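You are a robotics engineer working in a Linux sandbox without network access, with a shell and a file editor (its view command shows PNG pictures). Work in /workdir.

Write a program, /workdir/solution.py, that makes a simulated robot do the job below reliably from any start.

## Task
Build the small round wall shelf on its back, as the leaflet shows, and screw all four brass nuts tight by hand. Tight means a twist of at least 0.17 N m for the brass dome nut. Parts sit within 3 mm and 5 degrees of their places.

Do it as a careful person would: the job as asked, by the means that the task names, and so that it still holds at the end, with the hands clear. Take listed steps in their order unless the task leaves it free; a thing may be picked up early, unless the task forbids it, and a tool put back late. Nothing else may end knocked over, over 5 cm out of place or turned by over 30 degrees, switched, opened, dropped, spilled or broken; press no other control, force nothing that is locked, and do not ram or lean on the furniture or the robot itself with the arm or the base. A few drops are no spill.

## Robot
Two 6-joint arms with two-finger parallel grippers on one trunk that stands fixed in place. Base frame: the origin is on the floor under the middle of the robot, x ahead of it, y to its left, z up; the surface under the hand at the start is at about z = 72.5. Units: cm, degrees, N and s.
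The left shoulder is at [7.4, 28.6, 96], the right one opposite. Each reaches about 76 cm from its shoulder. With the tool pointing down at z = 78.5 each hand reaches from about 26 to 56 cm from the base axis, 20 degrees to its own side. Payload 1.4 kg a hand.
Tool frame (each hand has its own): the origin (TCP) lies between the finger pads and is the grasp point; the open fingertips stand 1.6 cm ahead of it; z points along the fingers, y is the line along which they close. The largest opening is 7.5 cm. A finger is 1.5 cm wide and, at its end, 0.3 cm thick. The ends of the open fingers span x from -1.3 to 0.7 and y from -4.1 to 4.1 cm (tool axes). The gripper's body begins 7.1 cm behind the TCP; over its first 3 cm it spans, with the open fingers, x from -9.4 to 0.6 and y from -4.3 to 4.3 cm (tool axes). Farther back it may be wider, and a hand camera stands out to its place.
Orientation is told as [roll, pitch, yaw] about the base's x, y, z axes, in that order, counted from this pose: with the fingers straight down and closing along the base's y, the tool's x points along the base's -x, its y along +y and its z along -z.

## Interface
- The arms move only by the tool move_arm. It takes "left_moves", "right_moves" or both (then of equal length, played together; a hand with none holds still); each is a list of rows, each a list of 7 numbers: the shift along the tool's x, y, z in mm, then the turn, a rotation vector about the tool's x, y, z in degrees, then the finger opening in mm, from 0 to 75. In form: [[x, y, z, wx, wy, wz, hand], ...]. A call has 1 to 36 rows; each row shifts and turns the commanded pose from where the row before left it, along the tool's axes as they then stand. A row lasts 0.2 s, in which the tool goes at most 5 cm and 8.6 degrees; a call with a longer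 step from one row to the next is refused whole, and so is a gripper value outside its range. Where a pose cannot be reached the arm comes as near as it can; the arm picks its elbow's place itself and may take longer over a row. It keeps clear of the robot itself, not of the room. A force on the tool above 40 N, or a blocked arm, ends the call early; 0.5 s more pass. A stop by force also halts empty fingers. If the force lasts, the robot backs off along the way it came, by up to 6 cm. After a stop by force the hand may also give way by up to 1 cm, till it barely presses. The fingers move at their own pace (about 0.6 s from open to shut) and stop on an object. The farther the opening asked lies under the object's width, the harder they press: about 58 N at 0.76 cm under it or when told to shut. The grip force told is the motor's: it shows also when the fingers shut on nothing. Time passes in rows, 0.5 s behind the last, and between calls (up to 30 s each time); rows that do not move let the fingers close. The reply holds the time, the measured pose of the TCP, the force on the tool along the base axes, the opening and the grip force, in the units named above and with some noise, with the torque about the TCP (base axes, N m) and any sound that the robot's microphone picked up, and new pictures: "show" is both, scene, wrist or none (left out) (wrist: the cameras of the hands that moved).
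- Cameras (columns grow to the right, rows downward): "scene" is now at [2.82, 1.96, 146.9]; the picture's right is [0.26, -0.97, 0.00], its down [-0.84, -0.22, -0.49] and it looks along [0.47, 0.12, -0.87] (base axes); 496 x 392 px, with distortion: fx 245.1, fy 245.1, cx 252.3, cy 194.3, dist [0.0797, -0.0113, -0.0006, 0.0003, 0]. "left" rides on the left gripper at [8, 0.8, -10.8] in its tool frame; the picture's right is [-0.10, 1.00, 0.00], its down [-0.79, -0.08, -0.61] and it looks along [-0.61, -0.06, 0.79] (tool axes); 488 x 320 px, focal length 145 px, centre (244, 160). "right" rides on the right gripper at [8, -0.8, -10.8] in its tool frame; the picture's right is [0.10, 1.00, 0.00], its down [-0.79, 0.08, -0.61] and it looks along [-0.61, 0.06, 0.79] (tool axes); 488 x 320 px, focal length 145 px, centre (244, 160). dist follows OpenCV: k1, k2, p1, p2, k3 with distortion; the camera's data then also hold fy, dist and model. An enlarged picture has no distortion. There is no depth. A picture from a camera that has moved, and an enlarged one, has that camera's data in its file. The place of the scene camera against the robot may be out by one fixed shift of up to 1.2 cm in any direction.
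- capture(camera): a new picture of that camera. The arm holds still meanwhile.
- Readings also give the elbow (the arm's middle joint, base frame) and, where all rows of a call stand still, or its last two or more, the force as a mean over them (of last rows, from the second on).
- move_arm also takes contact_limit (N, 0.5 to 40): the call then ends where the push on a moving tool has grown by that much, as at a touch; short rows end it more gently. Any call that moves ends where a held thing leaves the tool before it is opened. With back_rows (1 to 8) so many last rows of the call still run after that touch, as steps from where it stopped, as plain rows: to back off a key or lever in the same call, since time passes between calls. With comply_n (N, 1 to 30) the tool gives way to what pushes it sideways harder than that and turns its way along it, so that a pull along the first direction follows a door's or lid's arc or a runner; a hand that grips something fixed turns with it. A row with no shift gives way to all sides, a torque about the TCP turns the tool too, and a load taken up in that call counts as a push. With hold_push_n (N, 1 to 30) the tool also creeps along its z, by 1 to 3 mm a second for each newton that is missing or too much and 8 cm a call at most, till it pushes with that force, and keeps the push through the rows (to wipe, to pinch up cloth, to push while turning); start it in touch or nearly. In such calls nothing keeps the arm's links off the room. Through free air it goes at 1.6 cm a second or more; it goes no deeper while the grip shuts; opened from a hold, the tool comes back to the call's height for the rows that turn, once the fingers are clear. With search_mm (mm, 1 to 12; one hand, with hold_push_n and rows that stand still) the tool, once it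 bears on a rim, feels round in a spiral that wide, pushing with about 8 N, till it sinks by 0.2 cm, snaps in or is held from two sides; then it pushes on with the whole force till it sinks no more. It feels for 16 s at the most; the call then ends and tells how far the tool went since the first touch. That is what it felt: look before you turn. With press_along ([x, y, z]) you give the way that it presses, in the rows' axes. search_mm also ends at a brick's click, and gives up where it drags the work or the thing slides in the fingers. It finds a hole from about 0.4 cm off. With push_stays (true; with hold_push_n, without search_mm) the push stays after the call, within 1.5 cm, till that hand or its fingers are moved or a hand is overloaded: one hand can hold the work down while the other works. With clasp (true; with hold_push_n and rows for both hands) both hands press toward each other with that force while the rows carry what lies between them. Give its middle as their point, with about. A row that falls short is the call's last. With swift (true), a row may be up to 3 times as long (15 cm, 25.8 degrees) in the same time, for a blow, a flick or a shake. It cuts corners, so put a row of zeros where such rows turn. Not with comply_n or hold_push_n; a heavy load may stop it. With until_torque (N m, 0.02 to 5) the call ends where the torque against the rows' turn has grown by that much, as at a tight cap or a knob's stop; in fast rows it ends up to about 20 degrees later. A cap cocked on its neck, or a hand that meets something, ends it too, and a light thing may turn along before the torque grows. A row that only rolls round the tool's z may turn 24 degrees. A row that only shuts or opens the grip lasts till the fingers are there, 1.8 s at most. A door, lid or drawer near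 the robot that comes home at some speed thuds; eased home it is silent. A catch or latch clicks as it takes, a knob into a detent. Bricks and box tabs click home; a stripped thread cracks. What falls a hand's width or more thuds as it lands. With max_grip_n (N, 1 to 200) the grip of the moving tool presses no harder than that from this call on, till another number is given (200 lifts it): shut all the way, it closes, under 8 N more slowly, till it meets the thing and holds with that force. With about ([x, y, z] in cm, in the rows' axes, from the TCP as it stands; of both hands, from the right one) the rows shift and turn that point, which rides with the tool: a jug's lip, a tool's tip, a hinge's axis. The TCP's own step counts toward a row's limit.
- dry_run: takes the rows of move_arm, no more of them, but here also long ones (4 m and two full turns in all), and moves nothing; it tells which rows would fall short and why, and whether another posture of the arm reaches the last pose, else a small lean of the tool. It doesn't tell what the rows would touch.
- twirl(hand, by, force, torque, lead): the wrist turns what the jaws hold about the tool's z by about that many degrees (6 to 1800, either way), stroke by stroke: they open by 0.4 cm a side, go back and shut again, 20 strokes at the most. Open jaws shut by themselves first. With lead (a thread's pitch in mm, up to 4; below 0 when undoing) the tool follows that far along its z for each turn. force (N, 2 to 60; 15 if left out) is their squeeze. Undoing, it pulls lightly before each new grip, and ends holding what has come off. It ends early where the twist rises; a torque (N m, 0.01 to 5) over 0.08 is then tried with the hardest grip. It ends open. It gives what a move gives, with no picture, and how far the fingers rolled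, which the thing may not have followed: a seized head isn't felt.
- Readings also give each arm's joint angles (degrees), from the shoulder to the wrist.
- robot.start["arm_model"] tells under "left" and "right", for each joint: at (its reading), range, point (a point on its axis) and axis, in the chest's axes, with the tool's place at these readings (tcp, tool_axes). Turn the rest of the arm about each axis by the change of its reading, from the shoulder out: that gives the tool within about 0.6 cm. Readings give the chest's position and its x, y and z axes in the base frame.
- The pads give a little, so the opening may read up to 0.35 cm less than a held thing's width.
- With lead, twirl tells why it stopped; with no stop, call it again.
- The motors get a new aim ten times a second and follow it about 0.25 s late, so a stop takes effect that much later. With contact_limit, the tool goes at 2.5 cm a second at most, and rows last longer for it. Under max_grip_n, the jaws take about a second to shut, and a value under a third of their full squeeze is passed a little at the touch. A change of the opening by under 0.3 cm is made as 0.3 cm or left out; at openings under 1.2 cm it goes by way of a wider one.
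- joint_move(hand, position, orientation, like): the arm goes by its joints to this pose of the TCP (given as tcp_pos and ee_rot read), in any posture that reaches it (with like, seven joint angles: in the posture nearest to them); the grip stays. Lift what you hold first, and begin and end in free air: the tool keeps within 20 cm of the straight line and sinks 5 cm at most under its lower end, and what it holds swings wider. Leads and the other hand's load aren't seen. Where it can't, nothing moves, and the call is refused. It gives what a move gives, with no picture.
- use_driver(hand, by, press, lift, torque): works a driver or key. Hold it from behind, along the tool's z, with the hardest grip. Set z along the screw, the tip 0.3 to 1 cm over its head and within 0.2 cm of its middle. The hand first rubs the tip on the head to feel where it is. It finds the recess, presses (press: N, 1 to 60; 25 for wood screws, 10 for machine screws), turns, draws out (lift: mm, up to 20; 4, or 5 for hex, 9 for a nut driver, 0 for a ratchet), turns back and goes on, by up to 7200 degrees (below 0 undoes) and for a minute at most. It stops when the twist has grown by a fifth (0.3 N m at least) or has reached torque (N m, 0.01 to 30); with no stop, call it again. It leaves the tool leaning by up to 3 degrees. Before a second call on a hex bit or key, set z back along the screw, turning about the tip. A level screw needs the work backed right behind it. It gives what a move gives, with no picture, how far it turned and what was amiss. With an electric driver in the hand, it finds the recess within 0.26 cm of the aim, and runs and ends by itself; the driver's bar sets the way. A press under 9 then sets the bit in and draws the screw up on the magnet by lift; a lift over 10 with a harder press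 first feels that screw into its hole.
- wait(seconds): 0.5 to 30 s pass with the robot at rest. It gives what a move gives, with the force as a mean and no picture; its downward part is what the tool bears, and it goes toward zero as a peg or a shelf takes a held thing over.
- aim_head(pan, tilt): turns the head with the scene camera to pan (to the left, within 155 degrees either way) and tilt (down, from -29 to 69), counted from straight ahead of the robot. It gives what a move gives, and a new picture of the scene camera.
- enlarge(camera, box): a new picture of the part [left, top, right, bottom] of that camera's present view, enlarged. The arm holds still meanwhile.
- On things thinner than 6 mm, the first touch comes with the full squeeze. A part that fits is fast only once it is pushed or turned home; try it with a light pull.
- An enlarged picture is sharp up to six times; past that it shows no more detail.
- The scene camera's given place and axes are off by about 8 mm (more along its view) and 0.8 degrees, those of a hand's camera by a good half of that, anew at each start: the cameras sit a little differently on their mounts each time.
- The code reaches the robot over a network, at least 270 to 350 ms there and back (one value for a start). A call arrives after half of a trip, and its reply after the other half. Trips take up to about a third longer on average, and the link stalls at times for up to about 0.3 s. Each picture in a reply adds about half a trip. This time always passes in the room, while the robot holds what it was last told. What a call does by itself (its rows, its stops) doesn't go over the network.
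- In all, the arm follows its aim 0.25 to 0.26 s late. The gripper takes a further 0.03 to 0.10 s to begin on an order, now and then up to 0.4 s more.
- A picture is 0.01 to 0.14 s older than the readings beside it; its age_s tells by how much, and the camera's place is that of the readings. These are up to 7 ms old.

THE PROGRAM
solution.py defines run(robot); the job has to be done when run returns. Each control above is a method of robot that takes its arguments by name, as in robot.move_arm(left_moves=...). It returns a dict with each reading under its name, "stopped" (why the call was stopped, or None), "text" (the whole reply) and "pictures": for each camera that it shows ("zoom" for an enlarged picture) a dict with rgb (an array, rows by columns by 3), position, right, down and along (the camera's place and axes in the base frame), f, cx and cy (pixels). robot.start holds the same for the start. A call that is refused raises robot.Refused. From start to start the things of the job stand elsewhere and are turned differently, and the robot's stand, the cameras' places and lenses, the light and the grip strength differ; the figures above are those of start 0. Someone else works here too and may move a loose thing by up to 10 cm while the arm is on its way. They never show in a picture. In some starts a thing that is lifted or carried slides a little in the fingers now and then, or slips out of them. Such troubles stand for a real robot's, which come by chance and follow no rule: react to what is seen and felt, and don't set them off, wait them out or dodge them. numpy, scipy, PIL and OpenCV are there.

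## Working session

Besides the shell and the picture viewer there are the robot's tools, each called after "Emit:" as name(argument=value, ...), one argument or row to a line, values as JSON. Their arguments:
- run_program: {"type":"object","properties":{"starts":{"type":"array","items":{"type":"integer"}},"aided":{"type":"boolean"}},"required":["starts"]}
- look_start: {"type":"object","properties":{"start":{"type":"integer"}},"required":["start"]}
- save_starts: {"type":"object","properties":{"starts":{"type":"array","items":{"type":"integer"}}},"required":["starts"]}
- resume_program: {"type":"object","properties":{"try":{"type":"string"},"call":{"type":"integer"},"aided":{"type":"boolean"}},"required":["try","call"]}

Start 0 reads:
t: 0.0
left_tcp_pos: [27.07, 3.8, 95.35]
left_ee_rot: [0.3, -0.6, -0.8]
left_wrist_force: [0.0, 0.1, -0.7]
left_moment: [-0.01, 0.0, -0.02]
left_width: 7.49
left_gripper_force: 0.1
left_joint angles: [46.2, 20.7, 0.0, 86.0, 73.1, 90.7, 45.4]
left_elbow: [13.79, 21.8, 120.72]
right_tcp_pos: [30.93, -24.47, 95.29]
right_ee_rot: [0.7, -0.2, 0.4]
right_wrist_force: [0.7, -0.3, -0.1]
right_moment: [-0.01, 0.01, 0.0]
right_width: 7.49
right_gripper_force: 0.0
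right_joint angles: [10.4, 5.8, 0.0, 104.6, 69.2, 89.3, 10.0]
right_elbow: [10.59, -29.2, 122.29]
chest position: [-0.01, 0.02, 96.01]
chest axes: [[1.0, 0.0, 0.0], [0.0, 1.0, 0.0], [0.0, 0.0, 1.0]]
head pan, tilt: [14.8, 60.8]
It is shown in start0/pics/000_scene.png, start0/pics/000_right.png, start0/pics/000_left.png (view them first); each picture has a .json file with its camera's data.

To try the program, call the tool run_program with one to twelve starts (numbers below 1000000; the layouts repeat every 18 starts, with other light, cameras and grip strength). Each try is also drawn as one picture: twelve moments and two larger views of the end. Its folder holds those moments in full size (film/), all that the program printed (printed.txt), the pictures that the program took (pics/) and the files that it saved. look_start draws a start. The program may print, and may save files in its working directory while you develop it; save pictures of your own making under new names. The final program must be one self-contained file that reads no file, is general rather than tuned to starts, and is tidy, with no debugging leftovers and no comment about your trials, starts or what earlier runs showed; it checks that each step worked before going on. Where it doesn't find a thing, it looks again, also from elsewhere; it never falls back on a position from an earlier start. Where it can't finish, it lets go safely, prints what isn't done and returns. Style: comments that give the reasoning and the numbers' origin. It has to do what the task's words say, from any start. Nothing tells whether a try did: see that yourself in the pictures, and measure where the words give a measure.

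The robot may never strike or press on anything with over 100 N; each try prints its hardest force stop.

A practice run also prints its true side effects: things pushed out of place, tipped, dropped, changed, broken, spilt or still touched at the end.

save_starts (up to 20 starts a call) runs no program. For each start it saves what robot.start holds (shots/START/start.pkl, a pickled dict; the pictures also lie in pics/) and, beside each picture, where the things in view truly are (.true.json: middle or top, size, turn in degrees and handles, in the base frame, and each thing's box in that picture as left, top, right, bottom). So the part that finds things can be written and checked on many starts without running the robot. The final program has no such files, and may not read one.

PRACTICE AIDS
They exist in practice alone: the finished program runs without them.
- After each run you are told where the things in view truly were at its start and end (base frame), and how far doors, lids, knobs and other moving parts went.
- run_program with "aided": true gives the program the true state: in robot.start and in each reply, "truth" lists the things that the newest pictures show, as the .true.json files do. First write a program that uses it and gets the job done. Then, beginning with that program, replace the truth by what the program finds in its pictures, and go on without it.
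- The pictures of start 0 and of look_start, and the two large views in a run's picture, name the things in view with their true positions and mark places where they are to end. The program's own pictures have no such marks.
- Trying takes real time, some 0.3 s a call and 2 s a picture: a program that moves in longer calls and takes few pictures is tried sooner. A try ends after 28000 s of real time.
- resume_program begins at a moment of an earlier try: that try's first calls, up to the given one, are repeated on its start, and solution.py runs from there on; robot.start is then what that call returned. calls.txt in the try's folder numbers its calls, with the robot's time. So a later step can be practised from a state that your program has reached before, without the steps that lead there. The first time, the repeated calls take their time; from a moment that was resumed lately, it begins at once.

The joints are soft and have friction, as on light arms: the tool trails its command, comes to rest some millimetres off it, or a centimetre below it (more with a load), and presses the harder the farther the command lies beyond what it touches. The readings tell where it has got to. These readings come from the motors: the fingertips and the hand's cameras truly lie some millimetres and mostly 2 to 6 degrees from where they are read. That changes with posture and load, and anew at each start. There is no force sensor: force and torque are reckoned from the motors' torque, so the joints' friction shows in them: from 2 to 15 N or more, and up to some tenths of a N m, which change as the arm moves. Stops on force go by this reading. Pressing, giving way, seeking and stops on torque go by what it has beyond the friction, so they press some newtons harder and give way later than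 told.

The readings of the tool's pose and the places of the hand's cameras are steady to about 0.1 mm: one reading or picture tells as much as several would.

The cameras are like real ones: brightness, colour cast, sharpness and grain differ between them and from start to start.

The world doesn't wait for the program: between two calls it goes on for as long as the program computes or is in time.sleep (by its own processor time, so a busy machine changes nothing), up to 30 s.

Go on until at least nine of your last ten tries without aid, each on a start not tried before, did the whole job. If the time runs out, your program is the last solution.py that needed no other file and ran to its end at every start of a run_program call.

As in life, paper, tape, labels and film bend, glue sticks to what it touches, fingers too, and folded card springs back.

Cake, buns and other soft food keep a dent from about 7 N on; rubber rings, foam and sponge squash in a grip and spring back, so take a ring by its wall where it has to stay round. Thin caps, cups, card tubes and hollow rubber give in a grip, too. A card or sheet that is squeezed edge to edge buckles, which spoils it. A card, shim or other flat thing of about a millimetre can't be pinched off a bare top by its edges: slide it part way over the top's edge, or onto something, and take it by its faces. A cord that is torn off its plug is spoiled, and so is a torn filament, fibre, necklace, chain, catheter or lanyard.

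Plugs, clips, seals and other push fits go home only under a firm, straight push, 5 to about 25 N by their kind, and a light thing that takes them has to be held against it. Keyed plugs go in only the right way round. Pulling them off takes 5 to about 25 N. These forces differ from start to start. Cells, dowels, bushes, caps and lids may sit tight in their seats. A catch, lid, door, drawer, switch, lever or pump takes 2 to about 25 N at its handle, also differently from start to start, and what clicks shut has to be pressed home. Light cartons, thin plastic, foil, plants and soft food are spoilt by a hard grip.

```bash
cd /workdir; ls -laR . | head -50; cat start0/pics/*.json; nproc; free -g; python3 -c "import numpy, scipy, cv2; print(numpy.__version__, scipy.__version__, cv2.__version__)"
```

```text
.:
total 16
drwxr-xr-x  4 agent agent 4096 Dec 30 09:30 .
drwxr-xr-x 22 root  root  4096 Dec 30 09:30 ..
drwxr-xr-x  2 agent agent 4096 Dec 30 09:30 pics
drwxr-xr-x  3 agent agent 4096 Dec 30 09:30 start0

./pics:
total 8
drwxr-xr-x 2 agent agent 4096 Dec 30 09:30 .
drwxr-xr-x 4 agent agent 4096 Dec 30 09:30 ..

./start0:
total 12
drwxr-xr-x 3 agent agent 4096 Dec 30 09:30 .
drwxr-xr-x 4 agent agent 4096 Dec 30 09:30 ..
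drwxr-xr-x 2 agent agent 4096 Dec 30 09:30 pics

./start0/pics:
total 800
drwxr-xr-x 2 agent agent   4096 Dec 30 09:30 .
drwxr-xr-x 3 agent agent   4096 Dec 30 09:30 ..
-rw-r--r-- 1 agent agent    196 Jan  1  1970 000_left.json
-rw-r--r-- 1 agent agent 232017 Jan  1  1970 000_left.png
-rw-r--r-- 1 agent agent    197 Jan  1  1970 000_right.json
-rw-r--r-- 1 agent agent 251319 Jan  1  1970 000_right.png
-rw-r--r-- 1 agent agent    271 Jan  1  1970 000_scene.json
-rw-r--r-- 1 agent agent 309174 Jan  1  1970 000_scene.png
{"position": [19.01, 4.64, 106.14], "right": [0.1121, 0.9936, 0.0068], "down": [0.7794, -0.0921, 0.6198], "along": [0.6166, -0.0642, -0.7847], "f": 144.6, "cx": 244.0, "cy": 160.0, "age_s": 0.046}{"position": [22.95, -25.53, 105.98], "right": [-0.1042, 0.9945, 0.0119], "down": [0.7842, 0.0748, 0.6159], "along": [0.6116, 0.0735, -0.7878], "f": 144.6, "cx": 244.0, "cy": 160.0, "age_s": 0.049}{"position": [2.82, 1.96, 146.9], "right": [0.2551, -0.9669, 0.0], "down": [-0.844, -0.2227, -0.4879], "along": [0.4718, 0.1245, -0.8729], "f": 245.1, "cx": 252.3, "cy": 194.3, "fy": 245.1, "dist": [0.0797, -0.0113, -0.0006, 0.0003, 0], "model": "radial", "age_s": 0.044}2
               total        used        free      shared  buff/cache   available
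Mem:               3           0           3           0           0           3
Swap:              0           0           0
2.3.5 1.16.1 4.12.0
```

View /workdir/start0/pics/000_scene.png

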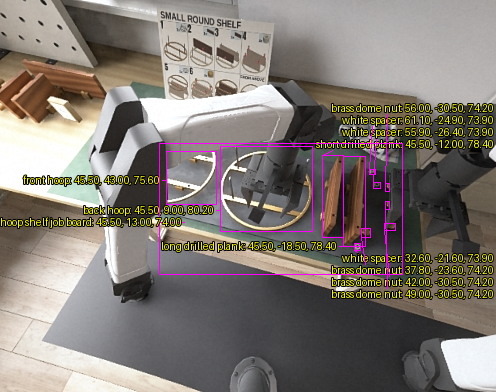

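View /workdir/start0/pics/000_right.png

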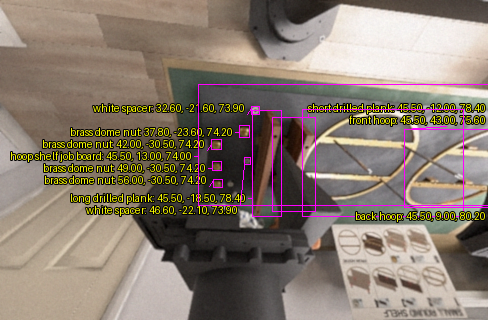

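View /workdir/start0/pics/000_left.png

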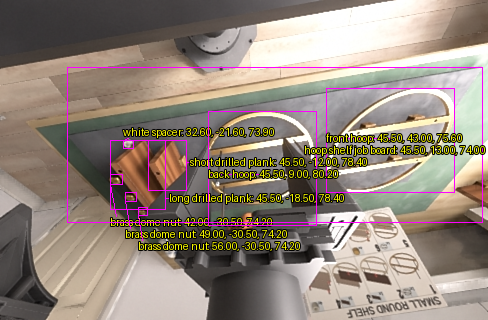

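Emit:
save_starts(
  starts=[0,1,2,3,4,5,6,7,8,9,10,11,12,13,14,15,16,17],
)

```text
shots/0: start.pkl, pics/000_scene.true.json, pics/000_right.true.json, pics/000_left.true.json
shots/1: start.pkl, pics/000_scene.true.json, pics/000_right.true.json, pics/000_left.true.json
shots/2: start.pkl, pics/000_scene.true.json, pics/000_right.true.json, pics/000_left.true.json
shots/3: start.pkl, pics/000_scene.true.json, pics/000_right.true.json, pics/000_left.true.json
shots/4: start.pkl, pics/000_scene.true.json, pics/000_right.true.json, pics/000_left.true.json
shots/5: start.pkl, pics/000_scene.true.json, pics/000_right.true.json, pics/000_left.true.json
shots/6: start.pkl, pics/000_scene.true.json, pics/000_right.true.json, pics/000_left.true.json
shots/7: start.pkl, pics/000_scene.true.json, pics/000_right.true.json, pics/000_left.true.json
shots/8: start.pkl, pics/000_scene.true.json, pics/000_right.true.json, pics/000_left.true.json
shots/9: start.pkl, pics/000_scene.true.json, pics/000_right.true.json, pics/000_left.true.json
shots/10: start.pkl, pics/000_scene.true.json, pics/000_right.true.json, pics/000_left.true.json
shots/11: start.pkl, pics/000_scene.true.json, pics/000_right.true.json, pics/000_left.true.json
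shots/12: start.pkl, pics/000_scene.true.json, pics/000_right.true.json, pics/000_left.true.json
shots/13: start.pkl, pics/000_scene.true.json, pics/000_right.true.json, pics/000_left.true.json
shots/14: start.pkl, pics/000_scene.true.json, pics/000_right.true.json, pics/000_left.true.json
shots/15: start.pkl, pics/000_scene.true.json, pics/000_right.true.json, pics/000_left.true.json
shots/16: start.pkl, pics/000_scene.true.json, pics/000_right.true.json, pics/000_left.true.json
shots/17: start.pkl, pics/000_scene.true.json, pics/000_right.true.json, pics/000_left.true.json
```

```bash
cd /workdir; ls -R . | head -60
```

```text
.:
pics
shots
start0

./pics:

./shots:
0
1
10
11
12
13
14
15
16
17
2
3
4
5
6
7
8
9

./shots/0:
pics
start.pkl

./shots/0/pics:
000_left.json
000_left.png
000_left.true.json
000_right.json
000_right.png
000_right.true.json
000_scene.json
000_scene.png
000_scene.true.json

./shots/1:
pics
start.pkl

./shots/1/pics:
000_left.json
000_left.png
000_left.true.json
000_right.json
000_right.png
000_right.true.json
000_scene.json
000_scene.png
000_scene.true.json

./shots/10:
pics
start.pkl
```

```bash
cd /workdir; cat shots/0/pics/000_scene.true.json; echo; python3 -c "
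import pickle
s=pickle.load(open('shots/0/start.pkl','rb'))
for k,v in s.items():
    if k=='pictures':
        for c,p in v.items(): print(c,{a:(b if a!='rgb' else b.shape) for a,b in p.items()})
    else: print(k,':',v)
"
```

```text
{"time_s": 0.0, "things": [{"name": "front hoop", "centre": [45.5, 43.0, 75.6], "size": [30.9, 30.9, 0.9], "yaw": -90.0, "tilt": 0, "foot_top_z": [75.2, 76.1], "box": [166, 151, 216, 204]}, {"name": "long drilled plank", "centre": [45.5, -18.5, 78.4], "size": [26.2, 1.4, 10.0], "yaw": 180.0, "tilt": 0, "foot_top_z": [73.4, 83.4], "box": [343, 156, 365, 246]}, {"name": "short drilled plank", "centre": [45.5, -12.0, 78.4], "size": [23.8, 1.4, 10.0], "yaw": 180.0, "tilt": 0, "foot_top_z": [73.4, 83.4], "box": [322, 155, 343, 237]}, {"name": "white spacer", "centre": [32.6, -21.6, 73.9], "size": [1.6, 1.6, 1.0], "yaw": 126.0, "tilt": 0, "foot_top_z": [73.4, 74.4], "box": [354, 243, 360, 250]}, {"name": "white spacer", "centre": [55.9, -26.4, 73.9], "size": [1.6, 1.6, 1.0], "yaw": 21.0, "tilt": 0, "foot_top_z": [73.4, 74.4], "box": [373, 182, 380, 188]}, {"name": "white spacer", "centre": [61.1, -24.9, 73.9], "size": [1.6, 1.6, 1.0], "yaw": -155.0, "tilt": 0, "foot_top_z": [73.4, 74.4], "box": [369, 169, 375, 174]}, {"name": "white spacer", "centre": [46.6, -22.1, 73.9], "size": [1.6, 1.6, 1.0], "yaw": 16.0, "tilt": 0, "foot_top_z": [73.4, 74.4]}, {"name": "brass dome nut", "centre": [37.8, -23.6, 74.2], "size": [2.5, 2.5, 1.7], "yaw": 25.0, "tilt": 0, "foot_top_z": [73.4, 75.1], "box": [361, 228, 370, 237]}, {"name": "brass dome nut", "centre": [42.0, -30.5, 74.2], "size": [2.5, 2.5, 1.7], "yaw": 90.0, "tilt": 0, "foot_top_z": [73.4, 75.1], "box": [384, 223, 395, 230]}, {"name": "brass dome nut", "centre": [49.0, -30.5, 74.2], "size": [2.5, 2.5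, 1.7], "yaw": 90.0, "tilt": 0, "foot_top_z": [73.4, 75.1], "box": [385, 201, 389, 209]}, {"name": "brass dome nut", "centre": [56.0, -30.5, 74.2], "size": [2.5, 2.5, 1.7], "yaw": 90.0, "tilt": 0, "foot_top_z": [73.4, 75.1], "box": [385, 183, 389, 191]}, {"name": "back hoop", "centre": [45.5, 9.0, 80.2], "size": [30.9, 30.9, 13.6], "yaw": -90.0, "tilt": 0, "foot_top_z": [73.4, 87.0], "box": [220, 146, 312, 231]}, {"name": "hoop shelf job board", "centre": [45.5, 13.0, 74.0], "size": [94.0, 34.0, 3.1], "yaw": -90.0, "tilt": 0, "foot_top_z": [72.5, 75.6], "box": [159, 143, 402, 274]}]}
stopped : None
text : t: 0.0
left_tcp_pos: [27.07, 3.8, 95.35]
left_ee_rot: [0.3, -0.6, -0.8]
left_wrist_force: [0.0, 0.1, -0.7]
left_moment: [-0.01, 0.0, -0.02]
left_width: 7.49
left_gripper_force: 0.1
left_joint angles: [46.2, 20.7, 0.0, 86.0, 73.1, 90.7, 45.4]
left_elbow: [13.79, 21.8, 120.72]
right_tcp_pos: [30.93, -24.47, 95.29]
right_ee_rot: [0.7, -0.2, 0.4]
right_wrist_force: [0.7, -0.3, -0.1]
right_moment: [-0.01, 0.01, 0.0]
right_width: 7.49
right_gripper_force: 0.0
right_joint angles: [10.4, 5.8, 0.0, 104.6, 69.2, 89.3, 10.0]
right_elbow: [10.59, -29.2, 122.29]
chest position: [-0.01, 0.02, 96.01]
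chest axes: [[1.0, 0.0, 0.0], [0.0, 1.0, 0.0], [0.0, 0.0, 1.0]]
head pan, tilt: [14.8, 60.8]
t : 0.0
left_tcp_pos : [27.07, 3.8, 95.35]
left_ee_rot : [0.3, -0.6, -0.8]
left_wrist_force : [0.0, 0.1, -0.7]
left_moment : [-0.01, 0.0, -0.02]
left_width : 7.49
left_gripper_force : 0.1
left_joint angles : [46.2, 20.7, 0.0, 86.0, 73.1, 90.7, 45.4]
left_elbow : [13.79, 21.8, 120.72]
right_tcp_pos : [30.93, -24.47, 95.29]
right_ee_rot : [0.7, -0.2, 0.4]
right_wrist_force : [0.7, -0.3, -0.1]
right_moment : [-0.01, 0.01, 0.0]
right_width : 7.49
right_gripper_force : 0.0
right_joint angles : [10.4, 5.8, 0.0, 104.6, 69.2, 89.3, 10.0]
right_elbow : [10.59, -29.2, 122.29]
chest position : [-0.01, 0.02, 96.01]
chest axes : [[1.0, 0.0, 0.0], [0.0, 1.0, 0.0], [0.0, 0.0, 1.0]]
head pan, tilt : [14.8, 60.8]
scene {'position': array([  2.82,   1.96, 146.9 ]), 'right': array([ 0.2551, -0.9669,  0.    ]), 'down': array([-0.844 , -0.2227, -0.4879]), 'along': array([ 0.4718,  0.1245, -0.8729]), 'f': 245.1, 'cx': 252.3, 'cy': 194.3, 'fy': 245.1, 'dist': array([ 0.0797, -0.0113, -0.0006,  0.0003,  0.    ]), 'model': 'radial', 'age_s': 0.044, 'rgb': (392, 496, 3)}
right {'position': array([ 22.95, -25.53, 105.98]), 'right': array([-0.1042,  0.9945,  0.0119]), 'down': array([0.7842, 0.0748, 0.6159]), 'along': array([ 0.6116,  0.0735, -0.7878]), 'f': 144.6, 'cx': 244.0, 'cy': 160.0, 'age_s': 0.049, 'rgb': (320, 488, 3)}
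left {'position': array([ 19.01,   4.64, 106.14]), 'right': array([0.1121, 0.9936, 0.0068]), 'down': array([ 0.7794, -0.0921,  0.6198]), 'along': array([ 0.6166, -0.0642, -0.7847]), 'f': 144.6, 'cx': 244.0, 'cy': 160.0, 'age_s': 0.046, 'rgb': (320, 488, 3)}
arm_model : {'left': {'at': [46.18, 20.69, 0.0, 85.99, 73.14, 90.65, 45.37], 'range': [[-148.0, 173.0], [-88.0, 118.0], [0.0, 0.0], [2.0, 175.0], [-88.0, 88.0], [2.0, 178.0], [-118.0, 118.0]], 'point': [[6.0, 30.0, -4.09], [7.38, 28.56, 0.0], [7.38, 28.56, 0.0], [13.84, 21.83, 24.7], [31.28, 3.65, 23.41], [34.04, 0.79, 16.03], [31.34, 3.66, 12.48]], 'axis': [[0.0, 0.0, -1.0], [0.7215, 0.6924, 0.0], [0.0, 0.0, 0.0], [0.7215, 0.6924, 0.0], [0.7215, 0.6924, 0.0], [0.6924, -0.7215, 0.0031], [-0.0104, -0.0057, 0.9999]], 'slides': [False, False, False, False, False, False, False], 'tcp': [27.08, 3.79, -0.66], 'tool_axes': [[-0.9998, 0.0142, -0.0103], [0.0141, 0.9999, 0.0058], [0.0104, 0.0057, -0.9999]]}, 'right': {'at': [10.4, 5.82, 0.0, 104.65, 69.23, 89.35, 9.99], 'range': [[-148.0, 173.0], [-88.0, 118.0], [0.0, 0.0], [2.0, 175.0], [-88.0, 88.0], [2.0, 178.0], [-118.0, 118.0]], 'point': [[6.0, -30.0, -4.09], [7.97, -29.64, 0.0], [7.97, -29.64, 0.0], [10.6, -29.15, 26.26], [35.24, -24.63, 23.32], [39.16, -23.91, 15.94], [35.29, -24.58, 12.39]], 'axis': [[0.0, 0.0, 1.0], [-0.1806, 0.9836, 0.0], [0.0, 0.0, 0.0], [-0.1806, 0.9836, 0.0], [-0.1806, 0.9836, 0.0], [-0.9836, -0.1806, -0.0054], [0.0033, 0.0122, -0.9999]], 'slides': [False, False, False, False, False, False, False], 'tcp': [30.93, -24.46, -0.72], 'tool_axes': [[-1.0, -0.0073, -0.0033], [-0.0073, 0.9999, 0.0121], [0.0033, 0.0122, -0.9999]]}}
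```

```bash
cd /workdir; mkdir -p dev; cat > dev/mont.py <<'E'
import sys, cv2, numpy as np
def mont(files,out,cols=3,scale=1.0):
    ims=[cv2.imread(f) for f in files]
    h=max(i.shape[0] for i in ims); w=max(i.shape[1] for i in ims)
    rows=(len(ims)+cols-1)//cols
    M=np.zeros((rows*h,cols*w,3),np.uint8)
    for k,i in enumerate(ims):
        M[k//cols*h:k//cols*h+i.shape[0],k%cols*w:k%cols*w+i.shape[1]]=i
    if scale!=1: M=cv2.resize(M,None,fx=scale,fy=scale,interpolation=cv2.INTER_CUBIC if scale>1 else cv2.INTER_AREA)
    cv2.imwrite(out,M)
if __name__=='__main__':
    mont(sys.argv[4:],sys.argv[1],int(sys.argv[2]),float(sys.argv[3]))
E
python3 dev/mont.py dev/m.png 3 1 shots/{0,1,2,3,4,5,6,7,8}/pics/000_scene.png
```

```text
(no output)
```

View /workdir/dev/m.png

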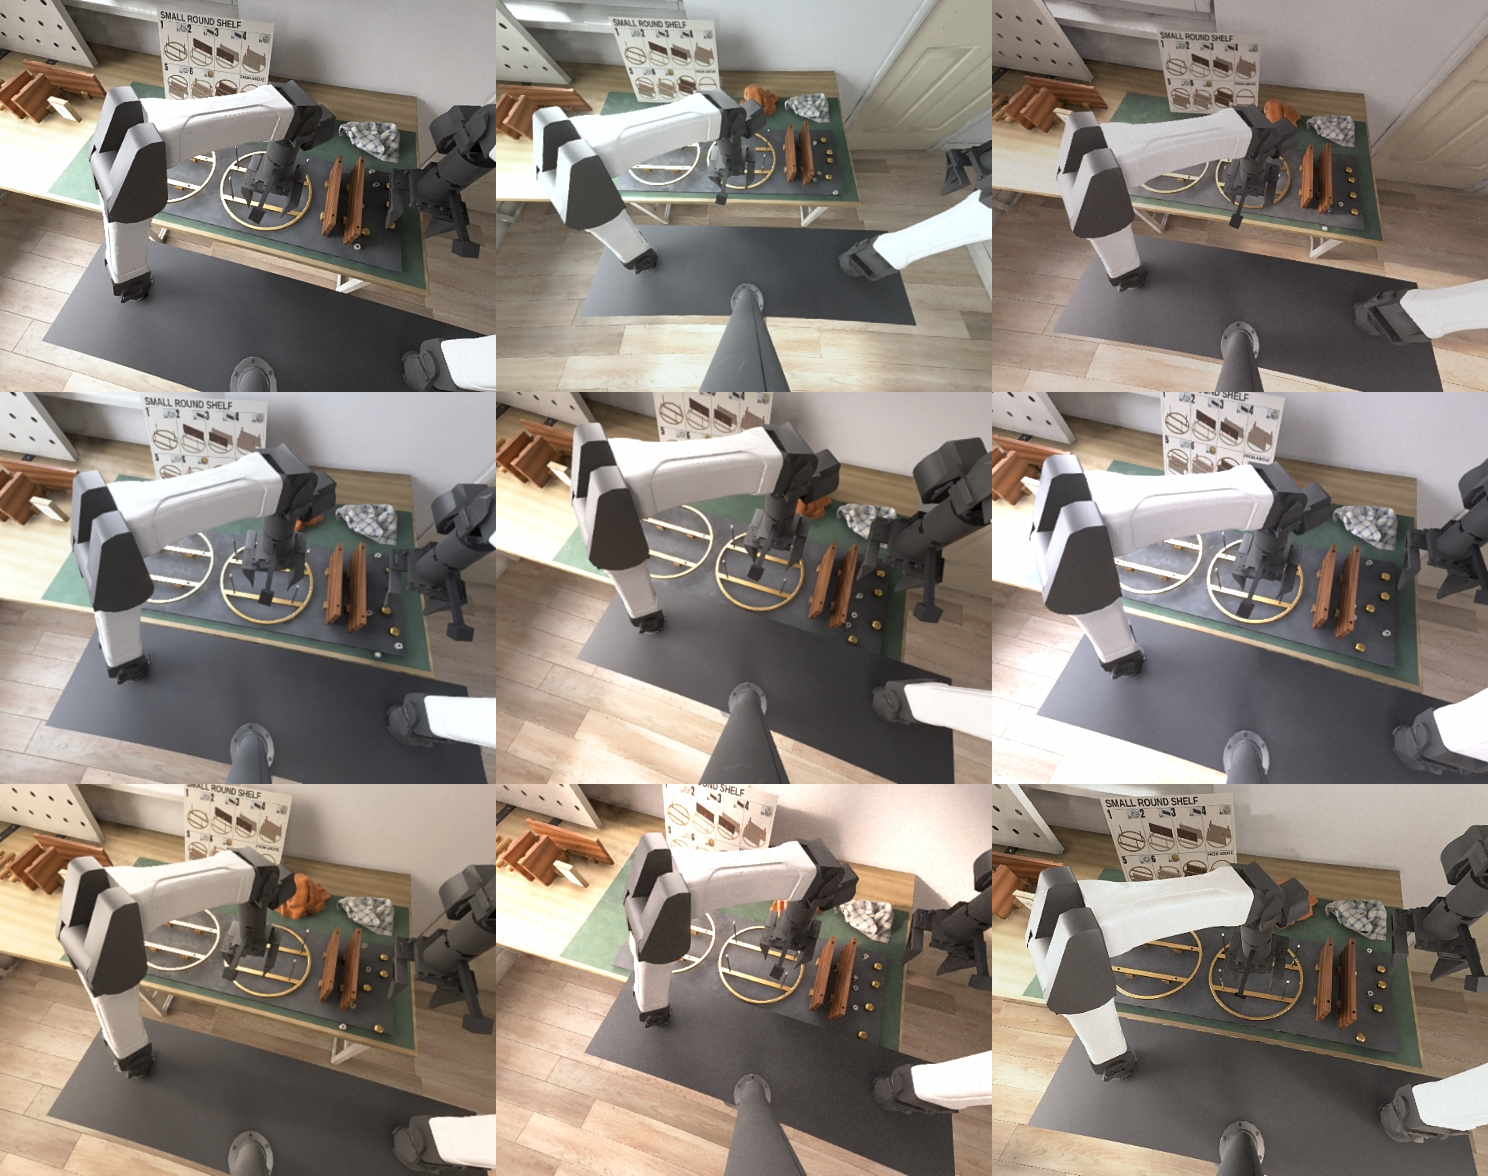

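```bash
cd /workdir; python3 - <<'E'
import json,pickle
for s in range(18):
    th={}
    for c in ['scene','left','right']:
        for t in json.load(open(f'shots/{s}/pics/000_{c}.true.json'))['things']:
            th[(t['name'],tuple(t['centre']))]=t
    st=pickle.load(open(f'shots/{s}/start.pkl','rb'))
    print(s,'L',st['left_tcp_pos'],'R',st['right_tcp_pos'],'chest',st['chest position'],'f',st['pictures']['scene']['f'],st['pictures']['left']['f'],st['pictures']['right']['f'], st['pictures']['left']['rgb'].shape)
    short={'front hoop':'FH','back hoop':'BH','long drilled plank':'LP','short drilled plank':'SP','hoop shelf job board':'B','white spacer':'s','brass dome nut':'n'}
    print('   ',' '.join(f"{short.get(k[0],k[0])}{list(k[1])}/{t['yaw']:.0f}" for k,t in sorted(th.items()) if short.get(k[0]) not in('s','n')))
    print('   ',' '.join(f"{short.get(k[0],k[0])}{list(k[1][:2])}" for k,t in sorted(th.items()) if short.get(k[0]) in('s','n')))
E
```

```text
0 L [27.07, 3.8, 95.35] R [30.93, -24.47, 95.29] chest [-0.01, 0.02, 96.01] f 245.1 144.6 144.6 (320, 488, 3)
    BH[45.5, 9.0, 80.2]/-90 FH[45.5, 43.0, 75.6]/-90 B[45.5, 13.0, 74.0]/-90 LP[45.5, -18.5, 78.4]/180 SP[45.5, -12.0, 78.4]/180
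    n[37.8, -23.6] n[42.0, -30.5] n[49.0, -30.5] n[56.0, -30.5] s[32.6, -21.6] s[46.6, -22.1] s[55.9, -26.4] s[61.1, -24.9]
1 L [26.78, 5.59, 95.41] R [25.5, -58.77, 95.34] chest [0.0, -0.0, 96.0] f 189.1 144.6 144.6 (320, 488, 3)
    BH[50.5, 4.0, 80.2]/-90 FH[50.5, 38.0, 75.6]/-90 B[50.5, 8.0, 74.0]/-90 LP[50.5, -23.5, 78.4]/180 SP[50.5, -17.0, 78.4]/180
    n[41.4, -33.5] n[49.7, -35.2] n[54.0, -35.5] n[60.7, -33.7] s[34.3, -35.4] s[39.9, -27.5] s[43.2, -29.9]
2 L [27.1, 4.03, 95.37] R [25.84, -58.39, 95.39] chest [0.01, -0.01, 95.99] f 206.4 144.6 144.6 (320, 488, 3)
    BH[50.5, 4.0, 80.2]/-90 FH[50.5, 38.0, 75.6]/-90 B[50.5, 8.0, 74.0]/-90 LP[50.5, -23.5, 78.4]/180 SP[50.5, -17.0, 78.4]/180
    n[40.0, -35.5] n[47.0, -35.5] n[54.0, -35.5] n[58.7, -34.7] s[31.9, -25.1] s[39.5, -26.5] s[42.3, -30.8]
3 L [27.02, 1.37, 97.72] R [28.35, -27.85, 95.24] chest [-0.01, 0.01, 96.0] f 238.9 144.6 144.6 (320, 488, 3)
    BH[40.5, 4.0, 80.2]/-90 FH[40.5, 38.0, 75.6]/-90 B[40.5, 8.0, 74.0]/-90 LP[40.5, -23.5, 78.4]/180 SP[40.5, -17.0, 78.4]/180
    n[30.0, -35.5] n[36.3, -33.5] n[44.0, -35.5] n[51.0, -35.5] s[22.6, -31.2] s[26.1, -36.5] s[34.7, -28.8] s[56.5, -32.0]
4 L [26.56, 5.06, 97.86] R [27.3, -19.08, 101.62] chest [0.0, -0.0, 96.01] f 224.5 144.6 144.6 (320, 488, 3)
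    BH[35.5, 9.0, 80.2]/-90 FH[35.5, 43.0, 75.6]/-90 B[35.5, 13.0, 74.0]/-90 LP[35.5, -18.5, 78.4]/180 SP[35.5, -12.0, 78.4]/180
    n[21.0, -25.2] n[27.8, -31.3] n[39.0, -30.5] n[46.0, -30.5] s[25.2, -23.3] s[28.9, -24.6] s[35.1, -21.6] s[36.0, -25.3]
5 L [26.74, 5.6, 95.45] R [35.64, -27.73, 95.37] chest [-0.01, 0.0, 96.01] f 247.0 144.6 144.6 (320, 488, 3)Traceback (most recent call last):
  File "<stdin>", line 10, in <module>
  File "<stdin>", line 10, in <genexpr>
KeyError: 'yaw'
```

```bash
cd /workdir; cat > solution.py <<'E'
import numpy as np
from scipy.spatial.transform import Rotation as Rot
R0=np.diag([-1.,1.,-1.])
def run(robot):
    print(robot.start.keys())
    r=robot.joint_move(hand='left',position=[22,52,105],orientation=[0,0,40])
    print(r['text'])
    r=robot.joint_move(hand='right',position=[22,-52,105],orientation=[0,0,-40])
    print(r['text'])
    r=robot.aim_head(pan=15,tilt=40)
    print(r['text'])
    r=robot.aim_head(pan=8,tilt=55)
    for box in ([150,20,290,130],[100,120,220,220],[190,130,310,230],[290,130,410,250]):
        r=robot.enlarge(camera='scene',box=box)
        print(r['text'],{k:v for k,v in r['pictures']['zoom'].items() if k!='rgb'},r['pictures']['zoom']['rgb'].shape)
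E
```

```text
(no output)
```

Emit:
run_program(
  starts=[0],
  aided=true,
)

```text
start 0: the program crashed; ended at 0 s after 1 calls; force stops 0; side effects: none; picture: runs/002_start0/film.png
truly, at the start (base frame, cm): front hoop middle [45.5, 43.0, 75.6], turned -90.0 degrees; long drilled plank middle [45.5, -18.5, 78.4], turned 180.0 degrees; short drilled plank middle [45.5, -12.0, 78.4], turned 180.0 degrees; white spacer middle [32.6, -21.6, 73.9], turned 126.0 degrees; white spacer middle [55.9, -26.4, 73.9], turned 21.0 degrees; white spacer middle [61.1, -24.9, 73.9], turned -155.0 degrees; white spacer middle [46.6, -22.1, 73.9], turned 16.0 degrees; brass dome nut middle [37.8, -23.6, 74.2], turned 25.0 degrees; brass dome nut middle [42.0, -30.5, 74.2], turned 90.0 degrees; brass dome nut middle [49.0, -30.5, 74.2], turned 90.0 degrees; brass dome nut middle [56.0, -30.5, 74.2], turned 90.0 degrees; back hoop middle [45.5, 9.0, 80.2], turned -90.0 degrees; hoop shelf job board middle [45.5, 13.0, 74.0], turned -90.0 degrees
truly, at the end (base frame, cm): front hoop middle [45.5, 43.0, 75.6], turned -90.0 degrees; long drilled plank middle [45.5, -18.5, 78.4], turned 180.0 degrees; short drilled plank middle [45.5, -12.0, 78.4], turned 180.0 degrees; white spacer middle [32.6, -21.6, 73.9], turned 126.0 degrees; white spacer middle [55.9, -26.4, 73.9], turned 21.0 degrees; white spacer middle [61.1, -24.9, 73.9], turned -155.0 degrees; white spacer middle [46.6, -22.1, 73.9], turned 16.0 degrees; brass dome nut middle [37.8, -23.6, 74.2], turned 25.0 degrees; brass dome nut middle [42.0, -30.5, 74.2], turned 90.0 degrees; brass dome nut middle [49.0, -30.5, 74.2], turned 90.0 degrees; brass dome nut middle [56.0, -30.5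, 74.2], turned 90.0 degrees; back hoop middle [45.5, 9.0, 80.2], turned -90.0 degrees; hoop shelf job board middle [45.5, 13.0, 74.0], turned -90.0 degrees
dict_keys(['stopped', 'text', 't', 'left_tcp_pos', 'left_ee_rot', 'left_wrist_force', 'left_moment', 'left_width', 'left_gripper_force', 'left_joint angles', 'left_elbow', 'right_tcp_pos', 'right_ee_rot', 'right_wrist_force', 'right_moment', 'right_width', 'right_gripper_force', 'right_joint angles', 'right_elbow', 'chest position', 'chest axes', 'head pan, tilt', 'truth', 'pictures', 'arm_model'])
Traceback (most recent call last):
  File "solution.py", line 6, in run
    r=robot.joint_move(hand='left',position=[22,52,105],orientation=[0,0,40])
Refused: it found no way there; nothing moved
```

```bash
cd /workdir; python3 - <<'E'
import json,pickle
for s in range(5,18):
    th={}
    for c in ['scene','left','right']:
        for t in json.load(open(f'shots/{s}/pics/000_{c}.true.json'))['things']:
            th[(t['name'],tuple(t.get('centre',t.get('top',[0,0,0]))))]=t
    st=pickle.load(open(f'shots/{s}/start.pkl','rb'))
    print(s,'L',st['left_tcp_pos'],'R',st['right_tcp_pos'],'f',st['pictures']['scene']['f'],st['pictures']['left']['f'],st['pictures']['right']['f'])
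    short={'front hoop':'FH','back hoop':'BH','long drilled plank':'LP','short drilled plank':'SP','hoop shelf job board':'B','white spacer':'s','brass dome nut':'n'}
    print('   ',' '.join(f"{short.get(k[0],k[0])}{list(k[1])}/{t.get('yaw')}" for k,t in sorted(th.items()) if short.get(k[0]) not in('s','n')))
    print('   ',' '.join(f"{short.get(k[0],k[0])}{list(k[1][:2])}" for k,t in sorted(th.items()) if short.get(k[0]) in('s','n')))
E
```

```text
5 L [26.74, 5.6, 95.45] R [35.64, -27.73, 95.37] f 247.0 144.6 144.6
    BH[40.5, 9.0, 80.2]/-90.0 checked duster[71.5, -22.7, 74.6]/None FH[40.5, 43.0, 75.6]/-90.0 B[40.5, 13.0, 74.0]/-90.0 LP[40.5, -18.5, 78.4]/180.0 SP[40.5, -12.0, 78.4]/180.0
    n[26.4, -24.4] n[38.9, -26.5] n[44.0, -30.5] n[51.0, -30.5] s[32.6, -31.4] s[34.9, -22.2] s[38.5, -21.8] s[55.2, -25.6]
6 L [31.54, 10.39, 95.4] R [31.06, -24.32, 100.3] f 239.2 144.6 144.6
    BH[50.5, 9.0, 80.2]/-90.0 FH[50.5, 43.0, 75.6]/-90.0 B[50.5, 13.0, 74.0]/-90.0 LP[50.5, -18.5, 78.4]/180.0 SP[50.5, -12.0, 78.4]/180.0
    n[34.0, -29.2] n[47.2, -25.4] n[54.0, -30.5] n[61.0, -30.5] s[32.3, -19.4] s[39.7, -21.5] s[54.8, -25.6] s[64.6, -23.9]
7 L [27.18, 1.88, 95.56] R [34.38, -28.75, 97.74] f 215.4 144.6 144.6
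    BH[35.5, 9.0, 80.2]/-90.0 checked duster[66.5, -22.7, 74.6]/None FH[35.5, 43.0, 75.6]/-90.0 B[35.5, 13.0, 74.0]/-90.0 LP[35.5, -18.5, 78.4]/180.0 orange t-shirt[66.8, 2.4, 75.7]/None SP[35.5, -12.0, 78.4]/180.0
    n[20.6, -28.4] n[30.3, -29.4] n[39.0, -30.5] n[46.0, -30.5] s[28.9, -25.3] s[35.8, -24.5] s[39.7, -24.0] s[49.1, -26.2]
8 L [27.06, 4.08, 95.47] R [32.28, -28.11, 101.44] f 248.2 144.6 144.6
    BH[40.5, 4.0, 80.2]/-90.0 FH[40.5, 38.0, 75.6]/-90.0 B[40.5, 8.0, 74.0]/-90.0 LP[40.5, -23.5, 78.4]/180.0 SP[40.5, -17.0, 78.4]/180.0
    n[25.6, -28.6] n[35.8, -33.9] n[44.0, -35.5] n[49.7, -35.6] s[40.4, -32.0] s[56.5, -32.3]
9 L [26.7, 5.28, 100.06] R [25.35, -58.68, 95.56] f 189.6 144.6 144.6
    BH[45.5, 4.0, 80.2]/-90.0 FH[45.5, 38.0, 75.6]/-90.0 B[45.5, 8.0, 74.0]/-90.0 LP[45.5, -23.5, 78.4]/180.0 SP[45.5, -17.0, 78.4]/180.0
    n[33.9, -28.9] n[38.7, -35.9] n[49.0, -35.5] n[56.0, -35.5] s[40.5, -30.0] s[46.1, -30.6]
10 L [27.19, 2.94, 95.47] R [31.94, -23.3, 95.27] f 237.6 144.6 144.6
    BH[35.5, 9.0, 80.2]/-90.0 checked duster[66.5, -22.7, 74.6]/None FH[35.5, 43.0, 75.6]/-90.0 B[35.5, 13.0, 74.0]/-90.0 LP[35.5, -18.5, 78.4]/180.0 orange t-shirt[66.8, 2.4, 75.7]/None SP[35.5, -12.0, 78.4]/180.0
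    n[21.9, -27.4] n[32.0, -30.5] n[39.0, -30.5] n[46.0, -30.5] s[20.7, -32.0] s[28.1, -23.9] s[32.4, -25.7] s[45.5, -25.8]
11 L [27.22, 0.13, 95.61] R [26.51, -36.81, 95.24] f 188.4 144.6 144.6
    BH[35.5, -1.0, 80.2]/-90.0 FH[35.5, 33.0, 75.6]/-90.0 B[35.5, 3.0, 74.0]/-90.0 LP[35.5, -28.5, 78.4]/180.0 orange t-shirt[66.8, -7.6, 75.7]/None SP[35.5, -22.0, 78.4]/180.0
    n[27.5, -37.4] n[32.0, -40.5] n[38.1, -40.6] n[42.8, -39.5] s[20.2, -32.1] s[36.4, -32.8] s[41.0, -31.5]
12 L [27.24, 2.83, 95.56] R [34.26, -26.78, 98.26] f 246.3 144.6 144.6
    BH[50.5, 9.0, 80.2]/-90.0 FH[50.5, 43.0, 75.6]/-90.0 B[50.5, 13.0, 74.0]/-90.0 LP[50.5, -18.5, 78.4]/180.0 SP[50.5, -12.0, 78.4]/180.0
    n[40.6, -28.6] n[47.0, -30.5] n[51.1, -30.5] n[61.0, -30.5] s[36.6, -30.2] s[43.1, -21.7] s[50.8, -26.8] s[59.0, -23.6]
13 L [26.76, 4.09, 97.88] R [30.37, -25.63, 101.09] f 213.2 144.6 144.6
    BH[40.5, 9.0, 80.2]/-90.0 FH[40.5, 43.0, 75.6]/-90.0 B[40.5, 13.0, 74.0]/-90.0 LP[40.5, -18.5, 78.4]/-180.0 SP[40.5, -12.0, 78.4]/-180.0
    n[27.0, -32.0] n[34.6, -31.1] n[44.0, -30.5] n[51.0, -30.5] s[24.1, -23.5] s[35.7, -24.5] s[46.5, -26.9]
14 L [27.22, -0.5, 95.66] R [30.3, -34.17, 95.24] f 205.3 144.6 144.6
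    BH[45.5, -1.0, 80.2]/-90.0 FH[45.5, 33.0, 75.6]/-90.0 B[45.5, 3.0, 74.0]/-90.0 LP[45.5, -28.5, 78.4]/180.0 SP[45.5, -22.0, 78.4]/180.0
    n[34.0, -41.0] n[42.0, -40.5] n[49.0, -40.5] n[56.0, -40.5] s[44.6, -32.7] s[51.6, -35.8]
15 L [27.29, 1.33, 95.54] R [32.22, -35.51, 95.32] f 183.0 144.6 144.6
    BH[35.5, 4.0, 80.2]/-90.0 checked duster[66.5, -27.7, 74.6]/None FH[35.5, 38.0, 75.6]/-90.0 B[35.5, 8.0, 74.0]/-90.0 LP[35.5, -23.5, 78.4]/180.0 orange t-shirt[66.8, -2.6, 75.7]/None SP[35.5, -17.0, 78.4]/180.0
    n[21.0, -37.0] n[32.0, -35.5] n[39.0, -35.5] n[43.8, -34.9] s[23.3, -29.6] s[26.3, -33.4] s[35.5, -29.8] s[42.4, -27.9]
16 L [26.41, 5.76, 95.57] R [31.96, -23.13, 100.34] f 204.9 144.6 144.6
    BH[35.5, 14.0, 80.2]/-90.0 checked duster[66.5, -17.7, 74.6]/None FH[35.5, 48.0, 75.6]/-90.0 B[35.5, 18.0, 74.0]/-90.0 LP[35.5, -13.5, 78.4]/-180.0 SP[35.5, -7.0, 78.4]/-180.0
    n[17.7, -20.3] n[32.0, -25.5] n[39.0, -25.5] n[45.6, -24.2] s[22.3, -16.6] s[35.9, -19.2] s[43.8, -20.2]
17 L [27.07, 3.79, 95.55] R [31.46, -23.86, 95.32] f 209.8 144.6 144.6
    BH[45.5, 9.0, 80.2]/-90.0 FH[45.5, 43.0, 75.6]/-90.0 B[45.5, 13.0, 74.0]/-90.0 LP[45.5, -18.5, 78.4]/180.0 SP[45.5, -12.0, 78.4]/180.0
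    n[31.4, -30.4] n[39.0, -23.5] n[49.0, -30.5] n[56.0, -30.5] s[30.6, -25.8] s[52.1, -24.3]
```

```bash
cd /workdir; cat > dev/base.py <<'E'
import numpy as np, cv2, pickle, time
from scipy.spatial.transform import Rotation as Rot
R0=np.diag([-1.,1.,-1.])
def rpy(r): return Rot.from_euler('xyz',r,degrees=True).as_matrix()@R0
def pose(r,h): return np.array(r[h+'_tcp_pos'],float), rpy(r[h+'_ee_rot'])
def rows_to(p,R,p1,R1,w,step=4.0,turn=8.0,n=None):
    rv=Rot.from_matrix(R.T@R1).as_rotvec()
    k=max(1,int(np.ceil(np.linalg.norm(p1-p)/step)),int(np.ceil(np.degrees(np.linalg.norm(rv))/turn)))
    if n: k=max(k,n)
    out=[];Rc=R
    for i in range(k):
        d=Rc.T@(p1-p)/k*10
        out.append([*map(float,d),*map(float,np.degrees(rv)/k),float(w)])
        Rc=Rc@Rot.from_rotvec(rv/k).as_matrix()
    return out
class B:
    def __init__(s,robot):
        s.robot=robot; s.r=robot.start; s.cmd={h:pose(s.r,h) for h in('left','right')}; s.w={'left':75,'right':75}; s.log=[]
    def go(s,h,p,o,w=None,step=4.0,n=None,hold=0,**k):
        if w is not None: s.w[h]=w
        R1=rpy(o) if np.ndim(o)==1 else o
        rows=rows_to(*s.cmd[h],np.array(p,float),R1,s.w[h],step,n=n)+[[0,0,0,0,0,0,s.w[h]]]*hold
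        while rows:
            s.r=s.robot.move_arm(**{h+'_moves':rows[:36]},**k); rows=rows[36:]
        s.cmd[h]=(np.array(p,float),R1)
        s.say(h,'go %s %s'%(np.round(p,2),np.round(o,1) if np.ndim(o)==1 else ''))
        return s.r
    def say(s,h,m):
        r=s.r
        print(h[0],m,'->',r[h+'_tcp_pos'],r[h+'_ee_rot'],'F',r[h+'_wrist_force'],'M',r[h+'_moment'],'w',r[h+'_width'],'g',r[h+'_gripper_force'],'q',r[h+'_joint angles'],'t',r['t'],r['stopped'] or '')
    def keep(s,name,r):
        s.log.append((name,r)); pickle.dump(s.log,open('log.pkl','wb'))
E
cat > dev/p1.py <<'E'
def run(robot):
    b=B(robot)
    r=b.go('left',[25,25,105],[0,0,0])
    print(r['text'])
    b.go('left',[25,55,105],[0,0,30])
    b.go('right',[25,-55,105],[0,0,-30])
    r=robot.aim_head(pan=15,tilt=35); b.keep('a',r)
    print(r['text'])
    r=robot.enlarge(camera='scene',box=[160,90,290,230]); b.keep('z',r)
    r=robot.aim_head(pan=8,tilt=55); b.keep('a',r)
    for box in ([100,130,220,240],[190,130,310,240],[290,130,410,270]):
        r=robot.enlarge(camera='scene',box=box); b.keep('z',r)
        print(r['text'],{k:v for k,v in r['pictures']['zoom'].items() if k!='rgb'},r['pictures']['zoom']['rgb'].shape)
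E
cat dev/base.py dev/p1.py > solution.py
```

```text
(no output)
```

Emit:
run_program(
  starts=[0],
  aided=true,
)

```text
start 0: the program ran to its end; ended at 13 s after 9 calls; force stops 0; side effects: none; picture: runs/003_start0/film.png
truly, at the start (base frame, cm): front hoop middle [45.5, 43.0, 75.6], turned -90.0 degrees; long drilled plank middle [45.5, -18.5, 78.4], turned 180.0 degrees; short drilled plank middle [45.5, -12.0, 78.4], turned 180.0 degrees; white spacer middle [32.6, -21.6, 73.9], turned 126.0 degrees; white spacer middle [55.9, -26.4, 73.9], turned 21.0 degrees; white spacer middle [61.1, -24.9, 73.9], turned -155.0 degrees; white spacer middle [46.6, -22.1, 73.9], turned 16.0 degrees; brass dome nut middle [37.8, -23.6, 74.2], turned 25.0 degrees; brass dome nut middle [42.0, -30.5, 74.2], turned 90.0 degrees; brass dome nut middle [49.0, -30.5, 74.2], turned 90.0 degrees; brass dome nut middle [56.0, -30.5, 74.2], turned 90.0 degrees; back hoop middle [45.5, 9.0, 80.2], turned -90.0 degrees; hoop shelf job board middle [45.5, 13.0, 74.0], turned -90.0 degrees
truly, at the end (base frame, cm): front hoop middle [45.5, 43.0, 75.6], turned -90.0 degrees; long drilled plank middle [45.5, -18.5, 78.4], turned 180.0 degrees; short drilled plank middle [45.5, -12.0, 78.4], turned 180.0 degrees; white spacer middle [32.6, -21.6, 73.9], turned 126.0 degrees; white spacer middle [55.9, -26.4, 73.9], turned 21.0 degrees; white spacer middle [61.1, -24.9, 73.9], turned -155.0 degrees; white spacer middle [46.6, -22.1, 73.9], turned 16.0 degrees; brass dome nut middle [37.8, -23.6, 74.2], turned 25.0 degrees; brass dome nut middle [42.0, -30.5, 74.2], turned 90.0 degrees; brass dome nut middle [49.0, -30.5, 74.2], turned 90.0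 degrees; brass dome nut middle [56.0, -30.5, 74.2], turned 90.0 degrees
nt 4 at its end (1 is at the shoulder); short by 3.4 cm and 0.0 degrees)
right_tcp_pos: [30.94, -24.47, 95.29]
right_ee_rot: [0.7, -0.2, 0.4]
right_wrist_force: [-0.5, -0.6, -0.1]
right_moment: [0.02, 0.0, -0.01]
right_width: 7.49
right_gripper_force: 0.2
right_joint angles: [10.4, 5.8, 0.0, 104.6, 69.2, 89.3, 10.0]
right_elbow: [10.59, -29.2, 122.29]
left joints allow a turn about the tool's z of: [90.0, -40.0]
chest position: [-0.01, 0.02, 96.01]
chest axes: [[1.0, 0.0, 0.0], [0.0, 1.0, 0.0], [0.0, 0.0, 1.0]]
head pan, tilt: [14.8, 60.8]
l go [ 25  55 105] [ 0  0 30] -> [25.69, 49.99, 102.89] [1.5, -2.7, 27.9] F [-5.2, -5.1, -7.0] M [0.24, -0.19, 0.06] w 7.49 g 0.1 q [-42.7, 9.4, 0.0, 82.8, 84.8, 90.7, -14.7] t 4.4 
r go [ 25 -55 105] [  0   0 -30] -> [25.91, -49.38, 102.82] [-0.8, -1.0, -25.4] F [-5.1, 3.8, -6.0] M [-0.14, -0.02, -0.05] w 7.49 g 0.1 q [-41.4, 10.4, 0.0, 82.0, 86.4, 90.5, -16.0] t 6.9 
t: 8.6
left_tcp_pos: [25.79, 50.04, 102.96]
left_ee_rot: [1.5, -2.9, 27.7]
left_wrist_force: [-5.4, -4.6, -6.1]
left_moment: [0.28, -0.21, 0.04]
left_width: 7.49
left_gripper_force: 0.2
left_joint angles: [-42.7, 9.4, 0.0, 82.6, 84.8, 90.7, -15.0]
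left_elbow: [10.71, 34.31, 121.98]
right_tcp_pos: [25.79, -49.3, 102.88]
right_ee_rot: [-0.7, -0.7, -25.1]
right_wrist_force: [-5.5, 4.7, -4.4]
right_moment: [-0.1, -0.02, -0.09]
right_width: 7.49
right_gripper_force: 0.1
right_joint angles: [-41.4, 10.4, 0.0, 82.0, 86.8, 90.5, -16.3]
right_elbow: [11.1, -34.49, 121.99]
chest position: [-0.01, 0.02, 96.01]
chest axes: [[1.0, 0.0, 0.0], [0.0, 1.0, 0.0], [0.0, 0.0, 1.0]]
head pan, tilt: [14.9, 35.1]
3.55 times; it has an f, cx and cy of its own {'position': array([  3.81,   1.19, 147.71]), 'right': array([ 0.1407, -0.99  ,  0.    ]), 'down': array([-0.8118, -0.1154, -0.5724]), 'along': array([ 0.5667,  0.0806, -0.82  ]), 'f': 869.0, 'cx': 567.6, 'cy': 226.2, 'age_s': 0.022} (388, 496, 3)
3.54 times; it has an f, cx and cy of its own {'position': array([  3.81,   1.19, 147.71]), 'right': array([ 0.1407, -0.99  ,  0.    ]), 'down': array([-0.8118, -0.1154, -0.5724]), 'along': array([ 0.5667,  0.0806, -0.82  ]), 'f': 868.4, 'cx': 255.9, 'cy': 226.4, 'age_s': 0.036} (388, 496, 3)
2.79 times; it has an f, cx and cy of its own {'position': array([  3.81,   1.19, 147.71]), 'right': array([ 0.1407, -0.99  ,  0.    ]), 'down': array([-0.8118, -0.1154, -0.5724]), 'along': array([ 0.5667,  0.0806, -0.82  ]), 'f': 684.5, 'cx': -18.1, 'cy': 178.2, 'age_s': 0.033} (388, 496, 3)
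```

```bash
cd /workdir; ls -R runs/003_start0; head -14 runs/003_start0/printed.txt; cat runs/003_start0/calls.txt; python3 dev/mont.py dev/m.png 3 1 runs/003_start0/pics/00[1-9]*.png
```

```text
runs/003_start0:
calls.txt
film
film.png
log.pkl
pics
printed.txt
solution.py

runs/003_start0/film:
00_0s.png
01_0s.png
02_7s.png
03_7s.png
04_7s.png
05_9s.png
06_9s.png
07_11s.png
08_11s.png
09_11s.png
10_13s.png
11_13s.png

runs/003_start0/pics:
000_left.json
000_left.png
000_right.json
000_right.png
000_scene.json
000_scene.png
005_scene.json
005_scene.png
006_zoom.json
006_zoom.png
007_scene.json
007_scene.png
008_zoom.json
008_zoom.png
009_zoom.json
009_zoom.png
010_zoom.json
010_zoom.png
l go [ 25  25 105] [0 0 0] -> [26.43, 21.72, 103.22] [0.3, -2.2, 0.6] F [3.6, -2.2, 2.6] M [0.04, -0.21, 0.08] w 7.49 g 0.0 q [19.0, -2.9, 0.0, 95.1, 85.8, 91.0, 19.6] t 1.9 
t: 1.9
left_tcp_pos: [26.43, 21.72, 103.22]
left_ee_rot: [0.3, -2.2, 0.6]
left_wrist_force: [3.6, -2.2, 2.6]
left_moment: [0.04, -0.21, 0.08]
left_width: 7.49
left_gripper_force: 0.0
left_joint angles: [19.0, -2.9, 0.0, 95.1, 85.8, 91.0, 19.6]
left_elbow: [6.6, 29.81, 122.4]
left hand out of reach, approached as far as the arm can: row 6 (row 6: joint 4 at its end (1 is at the shoulder); short by 3.4 cm and 0.0 degrees)
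right_tcp_pos: [30.94, -24.47, 95.29]
right_ee_rot: [0.7, -0.2, 0.4]
right_wrist_force: [-0.5, -0.6, -0.1]
1 1.9 s move_arm
2 4.4 s move_arm
3 6.9 s move_arm
4 8.6 s aim_head
5 9.1 s enlarge
6 10.9 s aim_head
7 11.4 s enlarge
8 12.0 s enlarge
9 12.6 s enlarge
```

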